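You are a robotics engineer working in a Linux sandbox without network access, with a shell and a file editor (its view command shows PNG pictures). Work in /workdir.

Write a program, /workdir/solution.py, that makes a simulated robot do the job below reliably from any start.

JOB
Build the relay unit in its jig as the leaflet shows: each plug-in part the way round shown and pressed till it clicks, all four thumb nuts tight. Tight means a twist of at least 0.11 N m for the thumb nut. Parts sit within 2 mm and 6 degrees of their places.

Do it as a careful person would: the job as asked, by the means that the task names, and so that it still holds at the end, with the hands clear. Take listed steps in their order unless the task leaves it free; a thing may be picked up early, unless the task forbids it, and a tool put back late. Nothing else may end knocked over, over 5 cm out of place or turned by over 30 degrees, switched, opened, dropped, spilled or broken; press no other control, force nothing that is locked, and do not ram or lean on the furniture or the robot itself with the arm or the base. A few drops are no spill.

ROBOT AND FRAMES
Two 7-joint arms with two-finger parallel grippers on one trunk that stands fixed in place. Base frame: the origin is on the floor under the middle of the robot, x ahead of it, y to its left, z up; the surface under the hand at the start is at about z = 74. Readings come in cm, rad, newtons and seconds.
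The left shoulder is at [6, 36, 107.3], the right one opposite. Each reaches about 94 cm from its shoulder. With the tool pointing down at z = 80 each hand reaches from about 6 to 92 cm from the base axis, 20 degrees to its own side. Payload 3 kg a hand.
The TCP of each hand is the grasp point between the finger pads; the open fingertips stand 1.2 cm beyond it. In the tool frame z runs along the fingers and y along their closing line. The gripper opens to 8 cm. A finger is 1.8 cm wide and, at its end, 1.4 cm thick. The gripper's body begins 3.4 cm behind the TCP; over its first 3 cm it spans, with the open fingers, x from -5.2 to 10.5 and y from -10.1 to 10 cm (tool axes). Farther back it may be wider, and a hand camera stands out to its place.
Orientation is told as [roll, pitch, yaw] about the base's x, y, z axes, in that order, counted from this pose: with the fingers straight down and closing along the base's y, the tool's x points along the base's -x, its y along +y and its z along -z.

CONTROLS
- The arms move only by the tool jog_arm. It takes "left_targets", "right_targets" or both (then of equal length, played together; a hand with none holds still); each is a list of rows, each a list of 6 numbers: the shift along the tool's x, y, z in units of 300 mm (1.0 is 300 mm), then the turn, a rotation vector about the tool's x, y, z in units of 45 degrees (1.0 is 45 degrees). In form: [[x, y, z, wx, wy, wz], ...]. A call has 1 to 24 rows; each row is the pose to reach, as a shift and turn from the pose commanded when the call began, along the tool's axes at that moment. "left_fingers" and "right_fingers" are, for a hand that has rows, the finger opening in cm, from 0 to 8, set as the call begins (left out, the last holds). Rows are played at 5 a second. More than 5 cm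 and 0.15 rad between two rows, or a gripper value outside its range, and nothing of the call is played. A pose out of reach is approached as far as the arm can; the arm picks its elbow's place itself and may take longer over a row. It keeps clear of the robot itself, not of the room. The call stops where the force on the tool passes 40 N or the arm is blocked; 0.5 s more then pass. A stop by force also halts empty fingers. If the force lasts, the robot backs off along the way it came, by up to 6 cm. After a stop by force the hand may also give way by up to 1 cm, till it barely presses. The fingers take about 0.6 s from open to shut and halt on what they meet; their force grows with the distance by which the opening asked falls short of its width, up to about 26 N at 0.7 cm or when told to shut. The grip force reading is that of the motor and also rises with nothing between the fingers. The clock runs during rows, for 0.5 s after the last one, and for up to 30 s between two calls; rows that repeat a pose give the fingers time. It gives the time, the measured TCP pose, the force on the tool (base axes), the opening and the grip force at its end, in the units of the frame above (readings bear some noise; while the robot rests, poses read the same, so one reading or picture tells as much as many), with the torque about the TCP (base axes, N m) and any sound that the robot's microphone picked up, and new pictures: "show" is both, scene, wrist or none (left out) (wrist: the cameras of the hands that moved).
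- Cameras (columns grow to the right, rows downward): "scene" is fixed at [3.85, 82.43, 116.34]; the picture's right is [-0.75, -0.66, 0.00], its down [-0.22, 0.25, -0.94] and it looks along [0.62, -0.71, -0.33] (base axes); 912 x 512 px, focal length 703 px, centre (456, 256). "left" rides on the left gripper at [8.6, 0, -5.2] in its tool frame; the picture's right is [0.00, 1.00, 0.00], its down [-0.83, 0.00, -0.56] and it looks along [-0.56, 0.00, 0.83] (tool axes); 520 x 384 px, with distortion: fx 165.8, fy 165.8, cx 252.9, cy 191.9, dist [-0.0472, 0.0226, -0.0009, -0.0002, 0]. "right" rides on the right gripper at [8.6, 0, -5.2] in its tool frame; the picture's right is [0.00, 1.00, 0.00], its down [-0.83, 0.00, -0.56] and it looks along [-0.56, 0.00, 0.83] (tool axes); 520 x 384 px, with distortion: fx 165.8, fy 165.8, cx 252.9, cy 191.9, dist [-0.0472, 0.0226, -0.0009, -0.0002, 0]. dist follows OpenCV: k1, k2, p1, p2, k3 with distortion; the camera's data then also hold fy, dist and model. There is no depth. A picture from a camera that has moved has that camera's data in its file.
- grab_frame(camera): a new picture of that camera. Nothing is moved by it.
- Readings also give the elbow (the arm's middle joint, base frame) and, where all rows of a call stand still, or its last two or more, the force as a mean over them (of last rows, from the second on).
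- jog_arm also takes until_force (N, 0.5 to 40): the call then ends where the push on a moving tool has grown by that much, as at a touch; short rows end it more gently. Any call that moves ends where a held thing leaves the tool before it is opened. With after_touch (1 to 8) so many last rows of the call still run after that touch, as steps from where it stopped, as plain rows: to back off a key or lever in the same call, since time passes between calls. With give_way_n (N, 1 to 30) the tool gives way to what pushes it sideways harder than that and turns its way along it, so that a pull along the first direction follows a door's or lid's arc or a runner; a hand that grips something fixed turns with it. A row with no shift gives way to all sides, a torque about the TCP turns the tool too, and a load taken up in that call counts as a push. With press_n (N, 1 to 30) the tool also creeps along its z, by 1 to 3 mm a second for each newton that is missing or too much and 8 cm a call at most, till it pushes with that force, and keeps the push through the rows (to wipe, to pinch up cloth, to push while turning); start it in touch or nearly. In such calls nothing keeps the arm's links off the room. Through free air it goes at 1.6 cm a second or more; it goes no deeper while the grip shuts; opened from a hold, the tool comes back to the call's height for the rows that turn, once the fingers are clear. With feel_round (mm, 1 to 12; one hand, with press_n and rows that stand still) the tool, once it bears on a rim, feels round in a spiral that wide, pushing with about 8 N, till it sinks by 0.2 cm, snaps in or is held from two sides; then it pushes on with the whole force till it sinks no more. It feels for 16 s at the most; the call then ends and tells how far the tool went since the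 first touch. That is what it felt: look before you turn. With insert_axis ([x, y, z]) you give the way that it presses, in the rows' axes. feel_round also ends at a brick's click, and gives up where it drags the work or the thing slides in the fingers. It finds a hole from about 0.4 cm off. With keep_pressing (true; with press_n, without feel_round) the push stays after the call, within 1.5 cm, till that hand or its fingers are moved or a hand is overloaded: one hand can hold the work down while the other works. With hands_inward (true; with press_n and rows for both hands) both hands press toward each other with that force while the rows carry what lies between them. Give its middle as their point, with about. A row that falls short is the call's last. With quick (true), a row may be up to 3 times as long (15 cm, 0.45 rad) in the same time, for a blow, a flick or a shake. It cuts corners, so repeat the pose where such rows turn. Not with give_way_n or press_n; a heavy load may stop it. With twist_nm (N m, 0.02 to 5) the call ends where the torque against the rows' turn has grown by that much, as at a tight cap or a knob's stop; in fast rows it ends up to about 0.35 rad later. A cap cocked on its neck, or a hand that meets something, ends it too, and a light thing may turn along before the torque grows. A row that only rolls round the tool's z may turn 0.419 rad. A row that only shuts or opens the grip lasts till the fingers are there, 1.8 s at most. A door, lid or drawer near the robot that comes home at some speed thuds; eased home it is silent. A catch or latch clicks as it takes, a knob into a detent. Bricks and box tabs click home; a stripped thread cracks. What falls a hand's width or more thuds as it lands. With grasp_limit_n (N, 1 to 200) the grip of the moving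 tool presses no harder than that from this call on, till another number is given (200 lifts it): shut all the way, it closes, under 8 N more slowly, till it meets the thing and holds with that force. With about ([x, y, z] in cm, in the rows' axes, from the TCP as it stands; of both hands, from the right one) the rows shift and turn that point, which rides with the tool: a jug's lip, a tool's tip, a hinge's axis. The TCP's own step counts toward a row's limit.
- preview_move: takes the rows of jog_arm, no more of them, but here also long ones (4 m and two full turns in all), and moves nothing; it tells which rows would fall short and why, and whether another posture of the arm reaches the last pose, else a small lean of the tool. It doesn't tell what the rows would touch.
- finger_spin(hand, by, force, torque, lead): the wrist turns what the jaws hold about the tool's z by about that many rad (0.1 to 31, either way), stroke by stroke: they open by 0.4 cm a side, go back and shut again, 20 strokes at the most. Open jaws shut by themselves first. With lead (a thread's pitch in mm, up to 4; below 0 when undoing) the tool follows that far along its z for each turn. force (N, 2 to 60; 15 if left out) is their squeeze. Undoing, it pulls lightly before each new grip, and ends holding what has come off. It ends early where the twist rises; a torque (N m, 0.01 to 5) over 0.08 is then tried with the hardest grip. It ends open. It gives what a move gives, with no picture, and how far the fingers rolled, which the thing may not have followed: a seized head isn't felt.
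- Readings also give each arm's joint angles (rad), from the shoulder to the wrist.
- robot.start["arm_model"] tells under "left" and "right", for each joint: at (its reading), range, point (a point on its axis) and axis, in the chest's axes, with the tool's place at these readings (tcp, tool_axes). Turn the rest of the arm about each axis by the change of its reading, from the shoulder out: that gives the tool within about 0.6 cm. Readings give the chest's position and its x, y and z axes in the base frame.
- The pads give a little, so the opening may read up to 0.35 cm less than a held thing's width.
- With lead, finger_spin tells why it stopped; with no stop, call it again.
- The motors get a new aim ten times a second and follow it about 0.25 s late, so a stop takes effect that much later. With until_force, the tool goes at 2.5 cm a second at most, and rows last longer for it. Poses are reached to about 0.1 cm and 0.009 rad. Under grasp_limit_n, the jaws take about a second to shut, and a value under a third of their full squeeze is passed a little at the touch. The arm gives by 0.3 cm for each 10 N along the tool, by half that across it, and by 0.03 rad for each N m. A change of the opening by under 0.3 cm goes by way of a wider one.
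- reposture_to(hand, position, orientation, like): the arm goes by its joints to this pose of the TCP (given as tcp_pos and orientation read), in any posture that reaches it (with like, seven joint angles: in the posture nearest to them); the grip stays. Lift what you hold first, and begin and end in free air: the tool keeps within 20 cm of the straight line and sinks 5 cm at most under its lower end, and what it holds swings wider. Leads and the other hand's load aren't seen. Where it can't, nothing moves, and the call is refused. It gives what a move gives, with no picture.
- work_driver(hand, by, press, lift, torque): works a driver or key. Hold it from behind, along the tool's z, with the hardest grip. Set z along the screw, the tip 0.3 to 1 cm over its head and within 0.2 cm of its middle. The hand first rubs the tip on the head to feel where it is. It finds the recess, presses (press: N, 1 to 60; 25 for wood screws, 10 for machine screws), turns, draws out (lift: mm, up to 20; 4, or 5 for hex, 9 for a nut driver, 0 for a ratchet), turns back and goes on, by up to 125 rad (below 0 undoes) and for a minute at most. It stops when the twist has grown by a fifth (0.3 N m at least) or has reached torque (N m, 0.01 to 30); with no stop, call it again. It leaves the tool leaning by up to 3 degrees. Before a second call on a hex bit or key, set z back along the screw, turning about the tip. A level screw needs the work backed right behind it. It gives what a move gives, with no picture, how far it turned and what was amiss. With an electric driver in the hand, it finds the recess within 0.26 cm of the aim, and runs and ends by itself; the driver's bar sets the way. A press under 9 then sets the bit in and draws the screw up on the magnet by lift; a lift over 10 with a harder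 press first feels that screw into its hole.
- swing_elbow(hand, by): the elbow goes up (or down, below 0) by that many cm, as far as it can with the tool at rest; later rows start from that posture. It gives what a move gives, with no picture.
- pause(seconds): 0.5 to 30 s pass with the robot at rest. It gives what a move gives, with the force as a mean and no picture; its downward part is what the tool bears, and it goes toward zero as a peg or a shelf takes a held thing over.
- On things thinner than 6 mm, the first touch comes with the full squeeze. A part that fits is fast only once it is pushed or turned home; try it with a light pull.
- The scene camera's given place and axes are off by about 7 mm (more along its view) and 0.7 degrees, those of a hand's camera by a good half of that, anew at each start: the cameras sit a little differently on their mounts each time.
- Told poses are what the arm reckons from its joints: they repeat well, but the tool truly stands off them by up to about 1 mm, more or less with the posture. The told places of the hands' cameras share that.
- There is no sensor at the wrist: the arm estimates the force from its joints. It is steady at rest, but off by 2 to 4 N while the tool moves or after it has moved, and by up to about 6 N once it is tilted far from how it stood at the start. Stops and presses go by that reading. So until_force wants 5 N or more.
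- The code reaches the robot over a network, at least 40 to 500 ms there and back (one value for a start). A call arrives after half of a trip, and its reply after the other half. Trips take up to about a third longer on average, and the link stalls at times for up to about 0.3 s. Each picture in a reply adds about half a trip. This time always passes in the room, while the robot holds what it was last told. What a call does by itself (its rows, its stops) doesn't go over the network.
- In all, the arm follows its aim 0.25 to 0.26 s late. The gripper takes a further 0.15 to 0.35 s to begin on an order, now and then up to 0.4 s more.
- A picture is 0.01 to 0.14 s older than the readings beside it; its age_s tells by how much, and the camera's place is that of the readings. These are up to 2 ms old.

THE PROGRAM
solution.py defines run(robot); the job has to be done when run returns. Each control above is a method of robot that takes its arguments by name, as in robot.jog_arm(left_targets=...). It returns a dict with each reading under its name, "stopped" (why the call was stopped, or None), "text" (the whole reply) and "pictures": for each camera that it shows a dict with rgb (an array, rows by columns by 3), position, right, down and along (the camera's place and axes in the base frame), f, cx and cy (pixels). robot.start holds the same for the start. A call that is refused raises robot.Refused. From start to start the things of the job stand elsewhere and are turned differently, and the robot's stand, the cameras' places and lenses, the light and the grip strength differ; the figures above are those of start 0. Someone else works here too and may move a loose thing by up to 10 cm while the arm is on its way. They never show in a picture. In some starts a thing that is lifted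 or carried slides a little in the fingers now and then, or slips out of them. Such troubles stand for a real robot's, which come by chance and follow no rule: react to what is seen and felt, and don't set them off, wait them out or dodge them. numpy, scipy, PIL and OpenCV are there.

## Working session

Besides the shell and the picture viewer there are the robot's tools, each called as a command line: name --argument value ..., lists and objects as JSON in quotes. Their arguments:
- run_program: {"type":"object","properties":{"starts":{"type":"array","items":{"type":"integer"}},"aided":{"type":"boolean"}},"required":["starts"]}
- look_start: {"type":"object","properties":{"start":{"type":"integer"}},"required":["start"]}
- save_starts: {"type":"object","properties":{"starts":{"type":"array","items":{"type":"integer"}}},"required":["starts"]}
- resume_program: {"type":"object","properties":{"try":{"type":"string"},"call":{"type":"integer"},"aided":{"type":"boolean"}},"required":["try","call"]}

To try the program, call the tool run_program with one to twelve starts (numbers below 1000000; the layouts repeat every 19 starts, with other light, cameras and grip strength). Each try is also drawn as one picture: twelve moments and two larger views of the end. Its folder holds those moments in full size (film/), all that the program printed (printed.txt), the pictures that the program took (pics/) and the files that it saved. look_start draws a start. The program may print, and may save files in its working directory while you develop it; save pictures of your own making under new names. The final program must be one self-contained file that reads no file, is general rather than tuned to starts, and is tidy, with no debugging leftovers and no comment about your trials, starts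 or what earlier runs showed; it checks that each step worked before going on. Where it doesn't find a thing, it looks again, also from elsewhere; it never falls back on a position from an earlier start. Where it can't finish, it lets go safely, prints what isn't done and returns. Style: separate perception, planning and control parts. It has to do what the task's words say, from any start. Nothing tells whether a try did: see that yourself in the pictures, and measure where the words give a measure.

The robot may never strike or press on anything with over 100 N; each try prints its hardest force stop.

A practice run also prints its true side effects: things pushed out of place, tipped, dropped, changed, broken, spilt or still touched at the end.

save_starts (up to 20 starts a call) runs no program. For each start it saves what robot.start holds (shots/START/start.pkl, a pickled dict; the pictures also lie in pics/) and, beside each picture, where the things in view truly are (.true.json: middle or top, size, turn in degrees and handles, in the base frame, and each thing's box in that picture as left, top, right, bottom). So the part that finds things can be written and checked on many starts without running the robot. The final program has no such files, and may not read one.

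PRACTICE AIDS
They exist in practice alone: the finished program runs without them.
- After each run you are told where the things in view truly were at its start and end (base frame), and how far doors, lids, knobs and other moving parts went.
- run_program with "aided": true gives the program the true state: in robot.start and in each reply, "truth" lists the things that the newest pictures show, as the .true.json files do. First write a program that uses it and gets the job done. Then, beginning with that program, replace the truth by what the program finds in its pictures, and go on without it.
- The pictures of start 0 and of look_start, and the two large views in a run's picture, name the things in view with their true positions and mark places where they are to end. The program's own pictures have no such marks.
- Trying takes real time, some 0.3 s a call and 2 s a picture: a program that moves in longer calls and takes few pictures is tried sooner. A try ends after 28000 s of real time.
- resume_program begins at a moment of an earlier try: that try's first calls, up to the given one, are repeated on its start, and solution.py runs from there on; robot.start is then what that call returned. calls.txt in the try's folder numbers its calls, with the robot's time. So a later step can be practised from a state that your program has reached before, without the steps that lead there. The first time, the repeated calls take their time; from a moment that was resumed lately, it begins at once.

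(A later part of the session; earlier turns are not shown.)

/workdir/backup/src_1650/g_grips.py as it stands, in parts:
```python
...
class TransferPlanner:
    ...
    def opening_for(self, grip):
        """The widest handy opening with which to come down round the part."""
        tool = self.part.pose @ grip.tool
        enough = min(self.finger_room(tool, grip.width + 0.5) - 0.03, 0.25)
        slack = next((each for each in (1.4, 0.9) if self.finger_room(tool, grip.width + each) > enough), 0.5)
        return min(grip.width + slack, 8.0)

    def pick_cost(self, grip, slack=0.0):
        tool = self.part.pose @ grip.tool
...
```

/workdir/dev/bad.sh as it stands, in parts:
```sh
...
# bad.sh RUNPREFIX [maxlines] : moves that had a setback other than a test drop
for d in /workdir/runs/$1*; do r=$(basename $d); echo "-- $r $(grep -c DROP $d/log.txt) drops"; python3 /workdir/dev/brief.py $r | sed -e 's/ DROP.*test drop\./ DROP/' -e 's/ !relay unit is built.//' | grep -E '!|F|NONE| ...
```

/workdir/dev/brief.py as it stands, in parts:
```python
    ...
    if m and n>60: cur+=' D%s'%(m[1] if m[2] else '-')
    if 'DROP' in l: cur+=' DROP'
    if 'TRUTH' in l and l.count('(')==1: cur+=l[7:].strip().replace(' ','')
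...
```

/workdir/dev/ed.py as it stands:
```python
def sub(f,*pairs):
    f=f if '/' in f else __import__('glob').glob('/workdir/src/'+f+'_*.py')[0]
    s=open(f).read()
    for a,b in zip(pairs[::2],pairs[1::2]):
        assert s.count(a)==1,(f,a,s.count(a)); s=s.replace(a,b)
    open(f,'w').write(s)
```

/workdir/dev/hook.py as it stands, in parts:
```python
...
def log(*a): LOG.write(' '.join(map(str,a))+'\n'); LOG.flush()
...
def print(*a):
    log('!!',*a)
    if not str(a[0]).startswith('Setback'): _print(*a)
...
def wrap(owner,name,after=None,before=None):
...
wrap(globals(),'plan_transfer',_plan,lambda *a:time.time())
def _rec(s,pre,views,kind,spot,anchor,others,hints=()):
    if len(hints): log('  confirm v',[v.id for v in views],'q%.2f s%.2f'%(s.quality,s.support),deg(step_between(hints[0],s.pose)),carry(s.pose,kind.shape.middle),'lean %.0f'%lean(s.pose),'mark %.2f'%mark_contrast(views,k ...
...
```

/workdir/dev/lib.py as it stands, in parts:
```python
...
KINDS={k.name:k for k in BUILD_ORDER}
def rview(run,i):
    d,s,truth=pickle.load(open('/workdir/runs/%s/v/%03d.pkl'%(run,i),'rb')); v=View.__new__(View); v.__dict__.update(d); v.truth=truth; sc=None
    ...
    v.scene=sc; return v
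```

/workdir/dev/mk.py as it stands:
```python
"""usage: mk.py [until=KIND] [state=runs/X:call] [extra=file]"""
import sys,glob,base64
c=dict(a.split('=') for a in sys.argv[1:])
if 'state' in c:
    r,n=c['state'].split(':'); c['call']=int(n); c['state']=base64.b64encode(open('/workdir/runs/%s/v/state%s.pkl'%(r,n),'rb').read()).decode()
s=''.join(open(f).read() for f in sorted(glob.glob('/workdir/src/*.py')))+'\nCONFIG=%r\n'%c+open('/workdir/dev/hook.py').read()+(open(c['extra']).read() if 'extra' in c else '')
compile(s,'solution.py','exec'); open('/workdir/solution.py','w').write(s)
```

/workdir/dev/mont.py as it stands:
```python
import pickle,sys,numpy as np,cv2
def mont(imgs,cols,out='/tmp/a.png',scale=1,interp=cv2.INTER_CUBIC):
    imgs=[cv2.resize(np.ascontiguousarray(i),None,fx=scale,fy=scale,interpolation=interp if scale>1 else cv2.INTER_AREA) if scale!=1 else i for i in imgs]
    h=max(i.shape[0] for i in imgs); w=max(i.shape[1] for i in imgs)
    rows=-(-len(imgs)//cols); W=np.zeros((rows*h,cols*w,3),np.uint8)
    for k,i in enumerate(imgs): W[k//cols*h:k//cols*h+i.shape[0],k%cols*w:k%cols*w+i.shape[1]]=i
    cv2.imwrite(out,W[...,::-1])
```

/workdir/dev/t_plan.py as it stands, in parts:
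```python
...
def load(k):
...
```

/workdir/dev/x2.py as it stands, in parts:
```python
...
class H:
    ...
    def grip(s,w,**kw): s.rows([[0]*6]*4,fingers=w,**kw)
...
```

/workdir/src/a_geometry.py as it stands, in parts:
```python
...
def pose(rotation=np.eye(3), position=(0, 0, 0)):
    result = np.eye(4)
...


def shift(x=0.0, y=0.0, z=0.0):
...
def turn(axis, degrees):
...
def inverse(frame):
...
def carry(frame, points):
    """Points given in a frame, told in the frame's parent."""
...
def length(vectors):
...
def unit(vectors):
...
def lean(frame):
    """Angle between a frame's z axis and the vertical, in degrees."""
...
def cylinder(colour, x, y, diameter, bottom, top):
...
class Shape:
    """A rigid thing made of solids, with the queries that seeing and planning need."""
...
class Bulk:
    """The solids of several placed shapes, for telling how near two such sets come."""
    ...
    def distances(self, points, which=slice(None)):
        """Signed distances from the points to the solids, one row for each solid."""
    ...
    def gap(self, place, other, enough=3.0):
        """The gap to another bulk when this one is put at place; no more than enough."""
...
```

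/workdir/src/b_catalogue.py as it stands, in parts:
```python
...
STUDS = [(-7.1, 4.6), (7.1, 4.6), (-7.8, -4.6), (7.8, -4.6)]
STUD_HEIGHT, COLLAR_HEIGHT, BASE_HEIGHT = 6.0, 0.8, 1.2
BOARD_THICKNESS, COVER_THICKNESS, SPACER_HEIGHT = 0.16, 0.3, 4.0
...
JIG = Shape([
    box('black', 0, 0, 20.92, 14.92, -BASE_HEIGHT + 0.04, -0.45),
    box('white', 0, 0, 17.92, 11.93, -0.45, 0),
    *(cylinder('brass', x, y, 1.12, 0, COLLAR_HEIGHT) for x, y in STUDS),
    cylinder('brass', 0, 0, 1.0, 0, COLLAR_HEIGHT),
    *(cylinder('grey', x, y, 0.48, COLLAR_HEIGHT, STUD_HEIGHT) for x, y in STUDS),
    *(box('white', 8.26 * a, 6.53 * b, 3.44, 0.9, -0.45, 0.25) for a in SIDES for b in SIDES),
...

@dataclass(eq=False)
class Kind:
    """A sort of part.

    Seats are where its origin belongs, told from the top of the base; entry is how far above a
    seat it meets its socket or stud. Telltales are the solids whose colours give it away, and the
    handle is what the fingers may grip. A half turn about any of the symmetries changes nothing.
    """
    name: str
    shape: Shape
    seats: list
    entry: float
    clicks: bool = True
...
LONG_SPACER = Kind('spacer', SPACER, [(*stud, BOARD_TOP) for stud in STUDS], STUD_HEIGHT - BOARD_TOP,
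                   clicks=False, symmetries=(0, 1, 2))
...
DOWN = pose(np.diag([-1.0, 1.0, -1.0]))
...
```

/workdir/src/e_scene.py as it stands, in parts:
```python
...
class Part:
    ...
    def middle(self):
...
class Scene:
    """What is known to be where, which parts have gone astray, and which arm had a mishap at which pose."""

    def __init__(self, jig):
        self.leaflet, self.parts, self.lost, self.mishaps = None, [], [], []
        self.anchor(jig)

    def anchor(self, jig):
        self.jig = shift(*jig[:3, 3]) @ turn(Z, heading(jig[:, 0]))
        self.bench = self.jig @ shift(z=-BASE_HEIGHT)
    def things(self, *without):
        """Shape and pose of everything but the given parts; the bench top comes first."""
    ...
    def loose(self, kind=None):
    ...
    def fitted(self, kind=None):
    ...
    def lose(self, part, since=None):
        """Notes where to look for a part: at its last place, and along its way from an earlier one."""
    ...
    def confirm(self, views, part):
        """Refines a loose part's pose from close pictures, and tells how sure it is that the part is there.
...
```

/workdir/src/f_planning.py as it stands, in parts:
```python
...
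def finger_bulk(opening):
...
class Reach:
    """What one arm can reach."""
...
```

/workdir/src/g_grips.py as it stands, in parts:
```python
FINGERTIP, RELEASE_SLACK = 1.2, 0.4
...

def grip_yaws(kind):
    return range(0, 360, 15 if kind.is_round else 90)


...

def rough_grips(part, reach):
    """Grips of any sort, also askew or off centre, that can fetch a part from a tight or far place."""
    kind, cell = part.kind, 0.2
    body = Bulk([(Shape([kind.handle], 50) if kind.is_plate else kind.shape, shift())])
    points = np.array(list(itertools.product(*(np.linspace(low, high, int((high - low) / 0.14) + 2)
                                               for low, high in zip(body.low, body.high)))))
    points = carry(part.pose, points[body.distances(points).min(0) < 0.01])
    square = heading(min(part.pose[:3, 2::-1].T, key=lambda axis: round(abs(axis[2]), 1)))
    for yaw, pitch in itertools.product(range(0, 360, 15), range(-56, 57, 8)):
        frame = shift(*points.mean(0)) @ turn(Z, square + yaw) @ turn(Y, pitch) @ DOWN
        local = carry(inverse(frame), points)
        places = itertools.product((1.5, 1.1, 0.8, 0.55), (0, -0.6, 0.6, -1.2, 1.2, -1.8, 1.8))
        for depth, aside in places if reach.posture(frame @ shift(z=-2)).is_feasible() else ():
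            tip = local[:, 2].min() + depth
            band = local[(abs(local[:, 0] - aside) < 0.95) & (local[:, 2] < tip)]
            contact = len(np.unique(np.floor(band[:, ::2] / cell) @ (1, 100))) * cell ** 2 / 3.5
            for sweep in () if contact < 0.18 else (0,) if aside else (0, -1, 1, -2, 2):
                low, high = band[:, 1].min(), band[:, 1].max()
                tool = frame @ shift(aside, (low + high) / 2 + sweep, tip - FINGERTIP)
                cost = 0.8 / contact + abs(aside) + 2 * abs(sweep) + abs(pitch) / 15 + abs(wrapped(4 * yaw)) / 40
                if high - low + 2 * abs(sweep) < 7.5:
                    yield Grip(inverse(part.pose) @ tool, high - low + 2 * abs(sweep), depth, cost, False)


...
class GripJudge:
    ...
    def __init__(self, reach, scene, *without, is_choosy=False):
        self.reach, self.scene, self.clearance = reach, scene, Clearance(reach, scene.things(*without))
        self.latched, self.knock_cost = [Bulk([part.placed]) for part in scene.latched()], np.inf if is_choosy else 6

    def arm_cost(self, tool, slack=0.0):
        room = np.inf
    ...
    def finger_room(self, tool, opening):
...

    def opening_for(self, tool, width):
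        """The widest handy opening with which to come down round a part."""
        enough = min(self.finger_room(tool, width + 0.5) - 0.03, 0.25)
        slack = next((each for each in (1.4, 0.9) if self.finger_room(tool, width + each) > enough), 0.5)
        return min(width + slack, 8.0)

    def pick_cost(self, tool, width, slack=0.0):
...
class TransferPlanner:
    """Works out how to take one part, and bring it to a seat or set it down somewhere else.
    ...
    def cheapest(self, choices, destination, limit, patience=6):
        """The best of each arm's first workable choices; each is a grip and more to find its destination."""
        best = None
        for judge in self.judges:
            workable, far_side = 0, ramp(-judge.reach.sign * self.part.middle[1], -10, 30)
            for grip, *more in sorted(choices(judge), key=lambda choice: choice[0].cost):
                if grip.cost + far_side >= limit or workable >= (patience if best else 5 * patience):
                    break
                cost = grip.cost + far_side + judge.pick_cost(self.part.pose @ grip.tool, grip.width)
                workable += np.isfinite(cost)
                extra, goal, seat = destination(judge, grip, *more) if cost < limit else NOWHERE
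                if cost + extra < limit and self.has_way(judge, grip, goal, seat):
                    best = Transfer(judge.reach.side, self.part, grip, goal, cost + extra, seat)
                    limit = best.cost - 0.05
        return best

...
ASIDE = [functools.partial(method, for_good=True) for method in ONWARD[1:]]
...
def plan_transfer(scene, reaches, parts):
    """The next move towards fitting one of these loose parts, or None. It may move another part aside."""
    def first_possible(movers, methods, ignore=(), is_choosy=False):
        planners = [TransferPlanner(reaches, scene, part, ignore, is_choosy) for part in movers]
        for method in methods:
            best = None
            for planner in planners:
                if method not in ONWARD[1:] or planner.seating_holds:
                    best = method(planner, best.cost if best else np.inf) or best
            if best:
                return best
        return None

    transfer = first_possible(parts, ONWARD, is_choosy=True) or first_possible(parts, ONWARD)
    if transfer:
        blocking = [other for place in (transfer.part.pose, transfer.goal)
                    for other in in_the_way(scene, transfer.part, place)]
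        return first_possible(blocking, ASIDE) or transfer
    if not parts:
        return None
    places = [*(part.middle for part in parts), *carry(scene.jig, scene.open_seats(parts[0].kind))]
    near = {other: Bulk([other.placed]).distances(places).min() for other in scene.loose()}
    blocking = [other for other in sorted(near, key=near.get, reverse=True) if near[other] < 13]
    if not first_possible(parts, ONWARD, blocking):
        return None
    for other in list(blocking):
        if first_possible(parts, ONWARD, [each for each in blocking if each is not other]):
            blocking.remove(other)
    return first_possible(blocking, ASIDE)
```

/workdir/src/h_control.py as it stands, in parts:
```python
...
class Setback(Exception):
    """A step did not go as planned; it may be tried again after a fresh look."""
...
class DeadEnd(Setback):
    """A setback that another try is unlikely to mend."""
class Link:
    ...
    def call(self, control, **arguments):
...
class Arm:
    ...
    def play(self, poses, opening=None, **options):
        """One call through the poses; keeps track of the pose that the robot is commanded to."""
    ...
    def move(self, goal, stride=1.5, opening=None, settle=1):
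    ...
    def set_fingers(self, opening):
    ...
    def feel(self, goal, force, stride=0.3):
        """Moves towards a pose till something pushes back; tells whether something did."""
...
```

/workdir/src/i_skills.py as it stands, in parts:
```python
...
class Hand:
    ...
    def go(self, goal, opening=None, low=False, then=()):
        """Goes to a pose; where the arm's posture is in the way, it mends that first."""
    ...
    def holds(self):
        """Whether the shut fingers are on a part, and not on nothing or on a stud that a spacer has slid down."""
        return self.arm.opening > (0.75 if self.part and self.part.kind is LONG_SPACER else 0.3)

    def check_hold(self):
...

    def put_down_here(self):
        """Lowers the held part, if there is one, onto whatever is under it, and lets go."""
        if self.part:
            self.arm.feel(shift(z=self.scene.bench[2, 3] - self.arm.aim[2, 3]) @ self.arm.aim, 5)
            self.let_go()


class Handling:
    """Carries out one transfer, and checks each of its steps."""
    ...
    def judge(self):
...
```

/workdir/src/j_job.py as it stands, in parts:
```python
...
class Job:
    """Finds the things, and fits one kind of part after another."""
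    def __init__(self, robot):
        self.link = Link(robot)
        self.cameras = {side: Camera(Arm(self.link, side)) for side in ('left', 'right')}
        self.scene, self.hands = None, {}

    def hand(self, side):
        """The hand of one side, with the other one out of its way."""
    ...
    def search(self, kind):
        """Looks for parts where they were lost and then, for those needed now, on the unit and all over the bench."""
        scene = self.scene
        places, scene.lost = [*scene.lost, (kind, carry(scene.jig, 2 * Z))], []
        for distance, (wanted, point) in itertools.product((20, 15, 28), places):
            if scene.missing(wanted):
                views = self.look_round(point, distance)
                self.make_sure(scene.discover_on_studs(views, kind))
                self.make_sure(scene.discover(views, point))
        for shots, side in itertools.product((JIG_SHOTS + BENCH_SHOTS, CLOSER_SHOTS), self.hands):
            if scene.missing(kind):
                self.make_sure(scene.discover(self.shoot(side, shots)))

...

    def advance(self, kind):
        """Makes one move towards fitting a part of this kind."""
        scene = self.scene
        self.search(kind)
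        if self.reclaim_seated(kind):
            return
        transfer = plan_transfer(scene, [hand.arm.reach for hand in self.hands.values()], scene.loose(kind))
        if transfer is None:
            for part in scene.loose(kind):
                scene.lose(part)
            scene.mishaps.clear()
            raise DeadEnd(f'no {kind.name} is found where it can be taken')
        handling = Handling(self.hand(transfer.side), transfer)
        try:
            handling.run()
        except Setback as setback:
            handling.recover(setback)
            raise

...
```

```bash
cd /workdir/dev; python3 - <<'E'
from ed import sub
sub('i',"""        \"\"\"Whether the shut fingers are on a part, and not on nothing or on a stud that a spacer has slid down.\"\"\"
        return self.arm.opening > (0.75 if self.part and self.part.kind is LONG_SPACER else 0.3)
""","""        \"\"\"Whether the shut fingers are on a part; on a bare stud they would stand closer.\"\"\"
        return self.arm.opening > STUD_WIDTH + 0.04
""",
"""    def put_down_here(self):
""","""    def drag(self, plan):
        \"\"\"Rests a fingertip on a part and draws it along, as far as that goes easily.\"\"\"
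        arm = self.arm
        self.go(shift(z=3.5) @ plan.tool, plan.opening, then=[plan.tool, shift(*plan.way) @ plan.tool])
        arm.move(shift(z=0.7) @ plan.tool, 1.0)
        if arm.feel(shift(z=-0.5) @ plan.tool, 5, 0.1):
            arm.feel(shift(z=-0.15) @ arm.aim, 8)
            arm.feel(shift(*plan.way) @ arm.aim, 14, 0.15)
        arm.move(shift(z=3.5) @ arm.aim, 1.0)

    def put_down_here(self):
""")
sub('b',"STUD_HEIGHT, COLLAR_HEIGHT, BASE_HEIGHT = 6.0, 0.8, 1.2","STUD_WIDTH, STUD_HEIGHT, COLLAR_HEIGHT, BASE_HEIGHT = 0.48, 6.0, 0.8, 1.2",
"cylinder('grey', x, y, 0.48, COLLAR","cylinder('grey', x, y, STUD_WIDTH, COLLAR")
sub('g',"""def grip_yaws(kind):""","""@dataclass
class Drag:
    \"\"\"A plan to draw a part, with the tip of a finger, out of a place where it can't be gripped.\"\"\"
    side: str
    part: Part
    tool: np.ndarray
    opening: float
    way: np.ndarray
    cost: float


def grip_yaws(kind):""",
"""def rough_grips(part, reach):
    \"\"\"Grips of any sort, also askew or off centre, that can fetch a part from a tight or far place.\"\"\"
    kind, cell = part.kind, 0.2
    body = Bulk([(Shape([kind.handle], 50) if kind.is_plate else kind.shape, shift())])
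    points = np.array(list(itertools.product(*(np.linspace(low, high, int((high - low) / 0.14) + 2)
                                               for low, high in zip(body.low, body.high)))))
    points = carry(part.pose, points[body.distances(points).min(0) < 0.01])
""","""def body_points(part):
    \"\"\"Points that fill a small part, or the handle of a plate.\"\"\"
    body = Bulk([(Shape([part.kind.handle], 50) if part.kind.is_plate else part.kind.shape, shift())])
    points = np.array(list(itertools.product(*(np.linspace(low, high, int((high - low) / 0.14) + 2)
                                               for low, high in zip(body.low, body.high)))))
    return carry(part.pose, points[body.distances(points).min(0) < 0.01])


def rough_grips(part, reach):
    \"\"\"Grips of any sort, also askew or off centre, that can fetch a part from a tight or far place.\"\"\"
    points, cell = body_points(part), 0.2
""",
"""np.inf if is_choosy else 6
""","""np.inf if is_choosy else 6
        self.unit = Bulk([(JIG, scene.jig), *(part.placed for part in scene.fitted())])
""",
"""    def opening_for(self, tool, width):""","""    def could_clamp_unit(self, tool, width):
        \"\"\"Whether the fingers, shutting from a width, could catch hold of the unit that is being built.\"\"\"
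        return any(finger_bulk(opening).gap(tool, self.unit, 0.1) < 0 for opening in range(int(width) + 1))

    def opening_for(self, tool, width):""",
"""                cost = grip.cost + far_side + judge.pick_cost(self.part.pose @ grip.tool, grip.width)
                workable += np.isfinite(cost)
""","""                tool = self.part.pose @ grip.tool
                cost = grip.cost + far_side + judge.pick_cost(tool, grip.width)
                if np.isinf(cost) or not grip.is_square and judge.could_clamp_unit(tool, grip.width):
                    continue
                workable += 1
""",
"""    return first_possible(blocking, ASIDE)
""","""    return first_possible(blocking, ASIDE)


def ways_out(scene, part):
    \"\"\"Free level shifts of a part that have not been tried from where it lies, those into most room first.\"\"\"
    body, others = Bulk([(part.kind.shape, shift())]), Bulk(scene.things(part))
    directions = np.array([turn(Z, bearing)[:3, 0] for bearing in range(0, 360, 15)])
    ring = part.middle + 0.3 * Z + np.vstack([directions * (part.kind.shape.radius + more) for more in (0.3, 1.3)])
    tried = [way for start, way in scene.drags if length(start - part.middle) < 0.7]
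    ways = []
    for direction in directions:
        if all(unit(way) @ direction < 0.8 for way in tried):
            ways += itertools.takewhile(lambda way: body.gap(shift(*way + 0.25 * Z) @ part.pose, others, 0.1) > -0.15,
                                        (distance * direction for distance in np.arange(0.5, 3.1, 0.5)))
    return sorted((way for way in ways if length(way) > 0.9),
                  key=lambda way: -np.clip(others.distances(ring + way).min(0), 0, 0.6).mean() - 0.01 * length(way))


def drags_along(judge, part, way):
    \"\"\"The ways in which one hand can bear on a part with a fingertip, and has room to draw it along.\"\"\"
    points = body_points(part)

    def top_under(tip):
        return points[(abs(carry(inverse(tip), points)[:, :2]) < (0.85, 0.62)).all(1), 2].max(initial=0)

    for x, y, yaw in itertools.product((0, -0.6, 0.6), (0, -0.6, 0.6), range(0, 360, 30)):
        tip = shift(*part.middle[:2] + (x, y)) @ turn(Z, yaw) @ DOWN
        level = top_under(tip)
        # Downhill, the fingertip would lose touch with the part.
        for opening in (0, 4, 8) if top_under(shift(*0.5 * unit(way)) @ tip) > level - 0.08 else ():
            tool = shift(z=level) @ tip @ shift(0, opening / 2 + 0.68, -FINGERTIP)
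            stages = [shift(*share * way - 0.2 * Z) @ tool for share in (0, 1, 0.33, 0.67)]
            if all(judge.finger_room(stage, opening) > 0.12 for stage in stages):
                cost = sum(judge.arm_cost(stage) - 4 * judge.finger_room(stage, opening) for stage in stages[:2])
                yield Drag(judge.reach.side, part, tool, opening, way, cost + np.hypot(x, y))


def plan_drag(scene, reaches, parts):
    \"\"\"A drag for one of these loose parts that is too hemmed in for any grip, or None.\"\"\"
    for part in parts:
        planner = TransferPlanner(reaches, scene, part)
        if not part.kind.is_plate and not any(method(planner, np.inf) for method in ASIDE):
            for way in ways_out(scene, part)[:30]:
                drags = [drag for judge in planner.judges for drag in drags_along(judge, part, way)
                         if np.isfinite(drag.cost)]
                if drags:
                    return min(drags, key=lambda drag: drag.cost)
    return None
""")
sub('e','''    """What is known to be where, which parts have gone astray, and which arm had a mishap at which pose."""''',
'''    """What is where, which parts have gone astray, where an arm had a mishap, and which drags were tried."""''',
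"self.leaflet, self.parts, self.lost, self.mishaps = None, [], [], []","self.leaflet, self.parts, self.lost, self.mishaps, self.drags = None, [], [], [], []")
sub('j',"""        transfer = plan_transfer(scene, [hand.arm.reach for hand in self.hands.values()], scene.loose(kind))
        if transfer is None:
            for part in scene.loose(kind):
                scene.lose(part)
            scene.mishaps.clear()
            raise DeadEnd(f'no {kind.name} is found where it can be taken')
""","""        transfer = plan_transfer(self.scene, self.reaches, self.scene.loose(kind))
        if transfer is None:
            self.drag_free(kind)
            return
""","""        scene = self.scene
        self.search(kind)
""","""        self.search(kind)
""","""    def advance(self, kind):""","""    def drag_free(self, kind):
        \"\"\"Draws a part that can't be gripped towards the open. Either way, parts are then looked for anew.\"\"\"
        scene = self.scene
        scene.mishaps.clear()
        drag = plan_drag(scene, self.reaches, scene.loose(kind))
        if drag is None:
            for part in scene.loose(kind):
                scene.lose(part)
            raise DeadEnd(f'no {kind.name} is found where it can be taken')
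        scene.drags.append((drag.part.middle, drag.way))
        try:
            self.hand(drag.side).drag(drag)
        finally:
            scene.lose(drag.part)

    def advance(self, kind):""",
"""        self.scene, self.hands = None, {}
""","""        self.reaches = [camera.arm.reach for camera in self.cameras.values()]
        self.scene, self.hands = None, {}
""")
sub('/workdir/dev/hook.py',"def _rec(s,","wrap(globals(),'plan_drag',lambda d,t0,*a:log('  DRAG',*(('NONE',) if d is None else (d.side,d.part.middle,d.tool[:3,3],d.opening,d.way)),'%.0fs'%(time.time()-t0)),lambda *a:time.time())\ndef _rec(s,")
sub('/workdir/dev/brief.py',"    if 'DROP' in l:","    if l.startswith('  DRAG'): cur+=' DRAG'+('-NONE' if 'NONE' in l else l[l.rfind('['):].strip().replace('  ',' '))\n    if 'DROP' in l:")
E
cat > t_drag.py <<'E'
from lib import *
st=pickle.load(open(sorted(glob.glob('/workdir/shots/*/start.pkl'))[0],'rb')); R=[Reach(s,st) for s in ('left','right')]
for run,i,name in (('040_start23',64,'yellow fuse'),('040_start23',164,'yellow fuse'),('040_start23',177,'yellow fuse'),('040_start13',99,'logic card'),('040_start13',111,'logic card')):
    sc=rview(run,i).scene; k=KINDS[name]
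    if 'card' in name: sc.confirm([rview(run,j) for j in (i-2,i-1,i)],sc.loose(k)[0])
    t0=time.time(); t=plan_transfer(sc,R,sc.loose(k)); print(run,sc.loose(k)[0].middle,t and (t.side,t.cost,t.grip.width,t.grip.depth,lean(t.part.pose@t.grip.tool@DOWN)),'%.0fs'%(time.time()-t0))
    print('  ways',np.array(ways_out(sc,sc.loose(k)[0])[:5])[:,:2].round(1).tolist())
    for n in range(3):
        t0=time.time(); d=plan_drag(sc,R,sc.loose(k)); print('  ',d and (d.side,d.tool[:3,3],d.opening,d.way,round(d.cost,1)),'%.0fs'%(time.time()-t0))
        if not d: break
        sc.drags.append((d.part.middle,d.way))
E
timeout 500 python3 t_drag.py
```

```text
040_start23 [67.365  6.062 77.026] None 12s
  ways [[0.0, 3.0], [0.8, 2.9], [1.5, 2.6], [-0.8, 2.9], [1.3, 2.2]]
   ('left', array([66.765,  6.742, 79.058]), 0, array([0., 3., 0.]), np.float64(-3.4)) 5s
   ('left', array([67.365,  6.742, 78.98 ]), 0, array([-1.768,  1.768,  0.   ]), np.float64(-4.5)) 9s
   ('left', array([66.765,  6.142, 79.072]), 0, array([1.299, 0.75 , 0.   ]), np.float64(-2.9)) 3s
040_start23 [67.437  5.651 76.589] None 24s
  ways [[0.8, 2.9], [0.0, 3.0], [2.6, 1.5], [0.6, 2.4], [0.0, 2.5]]
   ('left', array([67.437, 10.931, 78.214]), 8, array([0., 3., 0.]), np.float64(-0.5)) 11s
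   None 35s
040_start23 [67.227  6.031 77.226] ('left', np.float64(15.409555594169772), np.float64(3.5277179806461305), 0.55, np.float64(7.999999999999752)) 11s
  ways [[0.0, 3.0], [1.5, 2.6], [0.8, 2.9], [1.3, 2.2], [0.0, 2.5]]
   None 7s
040_start13 [70.263 -3.571 78.353] None 6s
  ways [[-2.6, -1.5], [-1.5, -2.6], [-2.1, -2.1], [-2.9, -0.8], [-1.8, -1.8]]
   ('right', array([70.183, -2.971, 81.076]), 0, array([-2.598, -1.5  ,  0.   ]), np.float64(-3.5)) 2s
   ('right', array([69.923, -2.382, 81.076]), 0, array([-0., -2.,  0.]), np.float64(-4.2)) 2s
   ('right', array([69.923, -2.982, 81.018]), 0, array([-0.5  ,  0.866,  0.   ]), np.float64(-4.8)) 9s
040_start13 [70.259 -3.575 78.357] None 5s
  ways [[-2.6, -1.5], [-1.5, -2.6], [-2.1, -2.1], [-2.9, -0.8], [-1.8, -1.8]]
   ('right', array([70.179, -2.975, 81.068]), 0, array([-2.598, -1.5  ,  0.   ]), np.float64(-3.5)) 3s
   ('right', array([69.919, -2.386, 81.068]), 0, array([-0., -2.,  0.]), np.float64(-4.2)) 2s
   ('right', array([69.919, -2.986, 81.013]), 0, array([-0.5  ,  0.866,  0.   ]), np.float64(-4.8)) 9s
```

```bash
cd /workdir; python3 dev/mk.py cap=600 "until=yellow fuse" state=040_start23:271
```

```text
(no output)
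```

resume_program --try "040_start23" --call 271 --aided true

```text
start 23: the program ran to its end; ended at 796 s after 181 calls; force stops 0; side effects: none; picture: runs/041_start23/film.png
truly, at the start (base frame, cm): main board middle [83.6, 34.5, 76.2], turned -84.0 degrees; long spacer middle [71.0, 13.7, 76.0], turned -97.0 degrees; long spacer middle [79.5, -17.8, 76.0], turned 140.0 degrees; long spacer middle [51.0, -0.9, 76.0], turned 166.0 degrees; long spacer middle [43.0, -30.9, 76.0], turned 174.0 degrees; guard cover middle [70.5, -39.4, 75.6], turned -106.0 degrees; plug-in relay middle [50.5, 5.5, 75.5], turned -41.0 degrees; plug-in relay middle [70.5, 39.5, 75.5], turned 51.0 degrees; plug-in relay middle [87.3, 20.6, 75.5], turned 34.0 degrees; plug-in relay middle [76.2, 8.7, 75.5], turned 36.0 degrees; red fuse middle [56.6, 11.8, 75.3], turned -169.0 degrees; yellow fuse middle [77.0, -2.8, 75.3], turned -132.0 degrees; logic card middle [60.8, 22.6, 76.2], turned -90.0 degrees; power converter middle [45.8, 7.6, 75.3], turned -114.0 degrees; terminal plug middle [70.9, 21.5, 74.7], turned 96.0 degrees; terminal plug middle [51.8, 30.9, 75.6], turned -179.0 degrees
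truly, at the end (base frame, cm): main board middle [65.4, -1.0, 77.5], turned -90.0 degrees; long spacer middle [71.0, 13.7, 76.0], turned -97.0 degrees; long spacer middle [79.5, -17.8, 76.0], turned 140.0 degrees; long spacer middle [51.0, -0.9, 76.0], turned 166.0 degrees; long spacer middle [43.0, -30.9, 76.0], turned 174.0 degrees; guard cover middle [70.5, -39.4, 75.6], turned -106.0 degrees; plug-in relay middle [68.5, 3.4, 78.0], turned -90.0 degrees; plug-in relay middle [68.5, -2.6, 78.0], turned -90.0 degrees; plug-in relay middle [68.5, 0.4, 78.0], turned -90.0 degrees; plug-in relay middle [68.5, -5.6, 78.0], turned -90.0 degrees; red fuse middle [64.6, 2.7, 77.8], turned 90.0 degrees; yellow fuse middle [64.6, 5.4, 77.8], turned -90.0 degrees; logic card middle [60.8, 22.6, 76.2], turned -90.0 degrees; power converter middle [45.8, 7.6, 75.3], turned -114.0 degrees; terminal plug middle [70.9, 21.5, 74.7], turned 96.0 degrees; terminal plug middle [51.8, 30.9, 75.6], turned -179.0 degrees
The relay unit is built.
```

```bash
cd /workdir; python3 dev/brief.py 041_start23 | cut -c1-190; grep -A12 DRAG runs/041_start23/log.txt | grep -v preview | sed -e 's/; the commanded.*//' -e 's/jog_ar //' | cut -c1-190 | head -40
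```

```text
#271 D0 v3q.87L88 NONE 12s DRAG[0. 3. 0.] 5s
#300 D6 v9q.87L90 l:fuse(67.5,6.4,76.6)L90>L90 d0.8 w2.8 48/48 v12q.80L90 !on the yellow fuse.
#338 D16 v19q.83L90 NONE 23s DRAG[1.5 2.6 0. ] 9s
#364 D22 v25q.89L90 l:fuse(68.5,7.3,76.6)L90>L90 d0.6 w2.9 16/16 16s v28q.84L90
#408 l:fuse(43.4,-1.0,74.5)L90>L0 d0.4 w2.9 30/60 v33q.89L90
#431 l:fuse(43.3,-0.7,75.4)L0>seat d1.5 w2.9 0/0 v38q.95L0 !relay unit is built.
  DRAG left [67.33  6.06 77.05] [66.73  6.74 79.1 ] 0 [0. 3. 0.] 5s
   #295 t492 l 20 {'left_fingers': 0.0} [66.79, 6.73, 82.61] F [-1.3, 1.3, 2.0] Mz 0.12 w 0.0 20.8   
   #296 t493 l 4  [66.73, 6.71, 79.79] F [-0.1, 1.8, 1.7] Mz 0.09 w 0.0 21.0   
   #297 t495 l 12 {'until_force': 5} [66.81, 6.75, 79.16] F [-1.8, 2.3, 2.8] Mz 0.13 w 0.0 21.4 stopped in row 10 (left hand): the force on the tool changed by as much as was asked
   #298 t496 l 1 {'until_force': 8} [66.82, 6.78, 79.12] F [0.2, 0.9, 5.3] Mz -0.01 w 0.0 21.2   
   #299 t501 l 21 {'until_force': 14} [66.82, 9.74, 78.96] F [-1.5, 2.3, -0.9] Mz 0.12 w 0.0 21.1   
   #300 t502 l 5  [66.76, 9.8, 82.47] F [0.0, 1.4, 1.0] Mz 0.01 w 0.0 21.0   
== yellow fuse after call 300, t 502 real 303
   #302 t505 l 11 {'left_fingers': 8.0} [66.84, 5.74, 86.71] F [-1.0, 1.1, 0.2] Mz -0.02 w 8.0 0.2   
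   #305 t509 l 15 {'left_fingers': 8.0} [68.06, 5.73, 86.63] F [-1.1, 1.1, 1.5] Mz 0.05 w 8.0 0.0   
   #308 t513 l 17 {'left_fingers': 8.0} [67.53, 6.7, 86.68] F [0.2, 2.8, 1.1] Mz 0.1 w 8.0 0.1   
  discover [6, 7, 8] [('yellow fuse', [67.5, 6.4, 76.6], 90)] missing []
   #311 t521 l 24 {'left_fingers': 8.0} [69.5, 7.51, 81.85] F [-0.6, 2.9, 0.4] Mz 0.09 w 8.0 0.0   
--
  DRAG left [68.12  5.55 76.62] [72.8   6.15 78.25] 8 [1.5 2.6 0. ] 9s
   #359 t631 l 9 {'left_fingers': 8.0} [72.81, 6.19, 81.75] F [-1.1, 3.2, 1.6] Mz 0.07 w 8.0 0.0   
   #360 t632 l 4  [72.79, 6.17, 78.91] F [-1.9, 1.6, 1.5] Mz 0.14 w 8.0 0.1   
   #361 t634 l 12 {'until_force': 5} [72.83, 6.19, 78.25] F [1.1, 2.4, 1.9] Mz 0.21 w 8.0 0.1 stopped in row 9 (left hand): the force on the tool changed by as much as was asked
   #362 t635 l 1 {'until_force': 8} [72.84, 6.2, 78.24] F [1.0, 1.5, 3.6] Mz 0.19 w 8.0 0.0   
   #363 t640 l 20 {'until_force': 14} [74.28, 8.82, 78.1] F [-2.1, 2.1, 3.0] Mz 0.0 w 8.0 0.0   
   #364 t641 l 5  [74.29, 8.78, 81.6] F [-1.4, 1.4, 3.1] Mz -0.08 w 8.0 0.0   
== yellow fuse after call 364, t 641 real 424
   #366 t647 l 24 {'left_fingers': 8.0} [67.67, 5.25, 86.71] F [-1.6, 1.2, 1.9] Mz 0.05 w 8.0 0.1   
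   #369 t650 l 15 {'left_fingers': 8.0} [68.81, 5.16, 86.67] F [-2.5, 0.7, -0.4] Mz 0.03 w 8.0 0.0   
   #372 t655 l 17 {'left_fingers': 8.0} [68.32, 6.14, 86.66] F [-0.6, 2.1, 0.7] Mz 0.04 w 8.0 0.0   
  discover [22, 23, 24] [('yellow fuse', [68.5, 7.3, 76.6], 90)] missing []
   #375 t663 l 24 {'left_fingers': 8.0} [70.47, 8.45, 81.85] F [0.8, 2.0, 0.9] Mz 0.15 w 8.0 0.1   
```

```bash
cd /workdir; cat > dev/x_boarddrop.py <<'E'
_RNG=np.random.default_rng(int(time.time()*1e6)%2**31); _lu=Handling.line_up
_ALL=[('relay',3),('red fuse',0),('yellow fuse',0),('logic card',0),('power converter',0),('terminal plug',1),('spacer',0)]
_TODO=[_ALL[i] for i in _RNG.choice(7,4,replace=False,p=np.array([1,1,1,2,1,1,1.5])/8.5)]
def _line_up(h):
    key=h.kind.name,len(h.scene.fitted(h.kind))
    if key in _TODO:
        _TODO.remove(key); arm=h.arm
        arm.move(shift(z=max(0,h.scene.jig[2,3]+6.6-(arm.aim@h.hand.held)[2,3]))@arm.aim)
        p=carry(h.scene.jig,(_RNG.uniform(-6.5,6.5),_RNG.uniform(-3.5,3.5),0))
        arm.move(shift(*(p-arm.aim[:3,3])[:2])@arm.aim); log('  DROP',key)
        arm.play([arm.aim]*4,arm.opening+.8); arm.set_fingers(0)
        t=arm.link.call('grab_frame',camera='scene').get('truth') or []
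        log('  TRUTH',[(q['centre'],q['tilt']) for q in t if key[0] in q['name']])
        raise Setback('test drop')
    return _lu(h)
Handling.line_up=_line_up
_nk=Job.next_kind
Job.next_kind=lambda self: None if len(self.scene.fitted(LONG_SPACER))>=4 else _nk(self)
E
python3 dev/mk.py cap=2900 extra=dev/x_boarddrop.py
```

```text
(no output)
```

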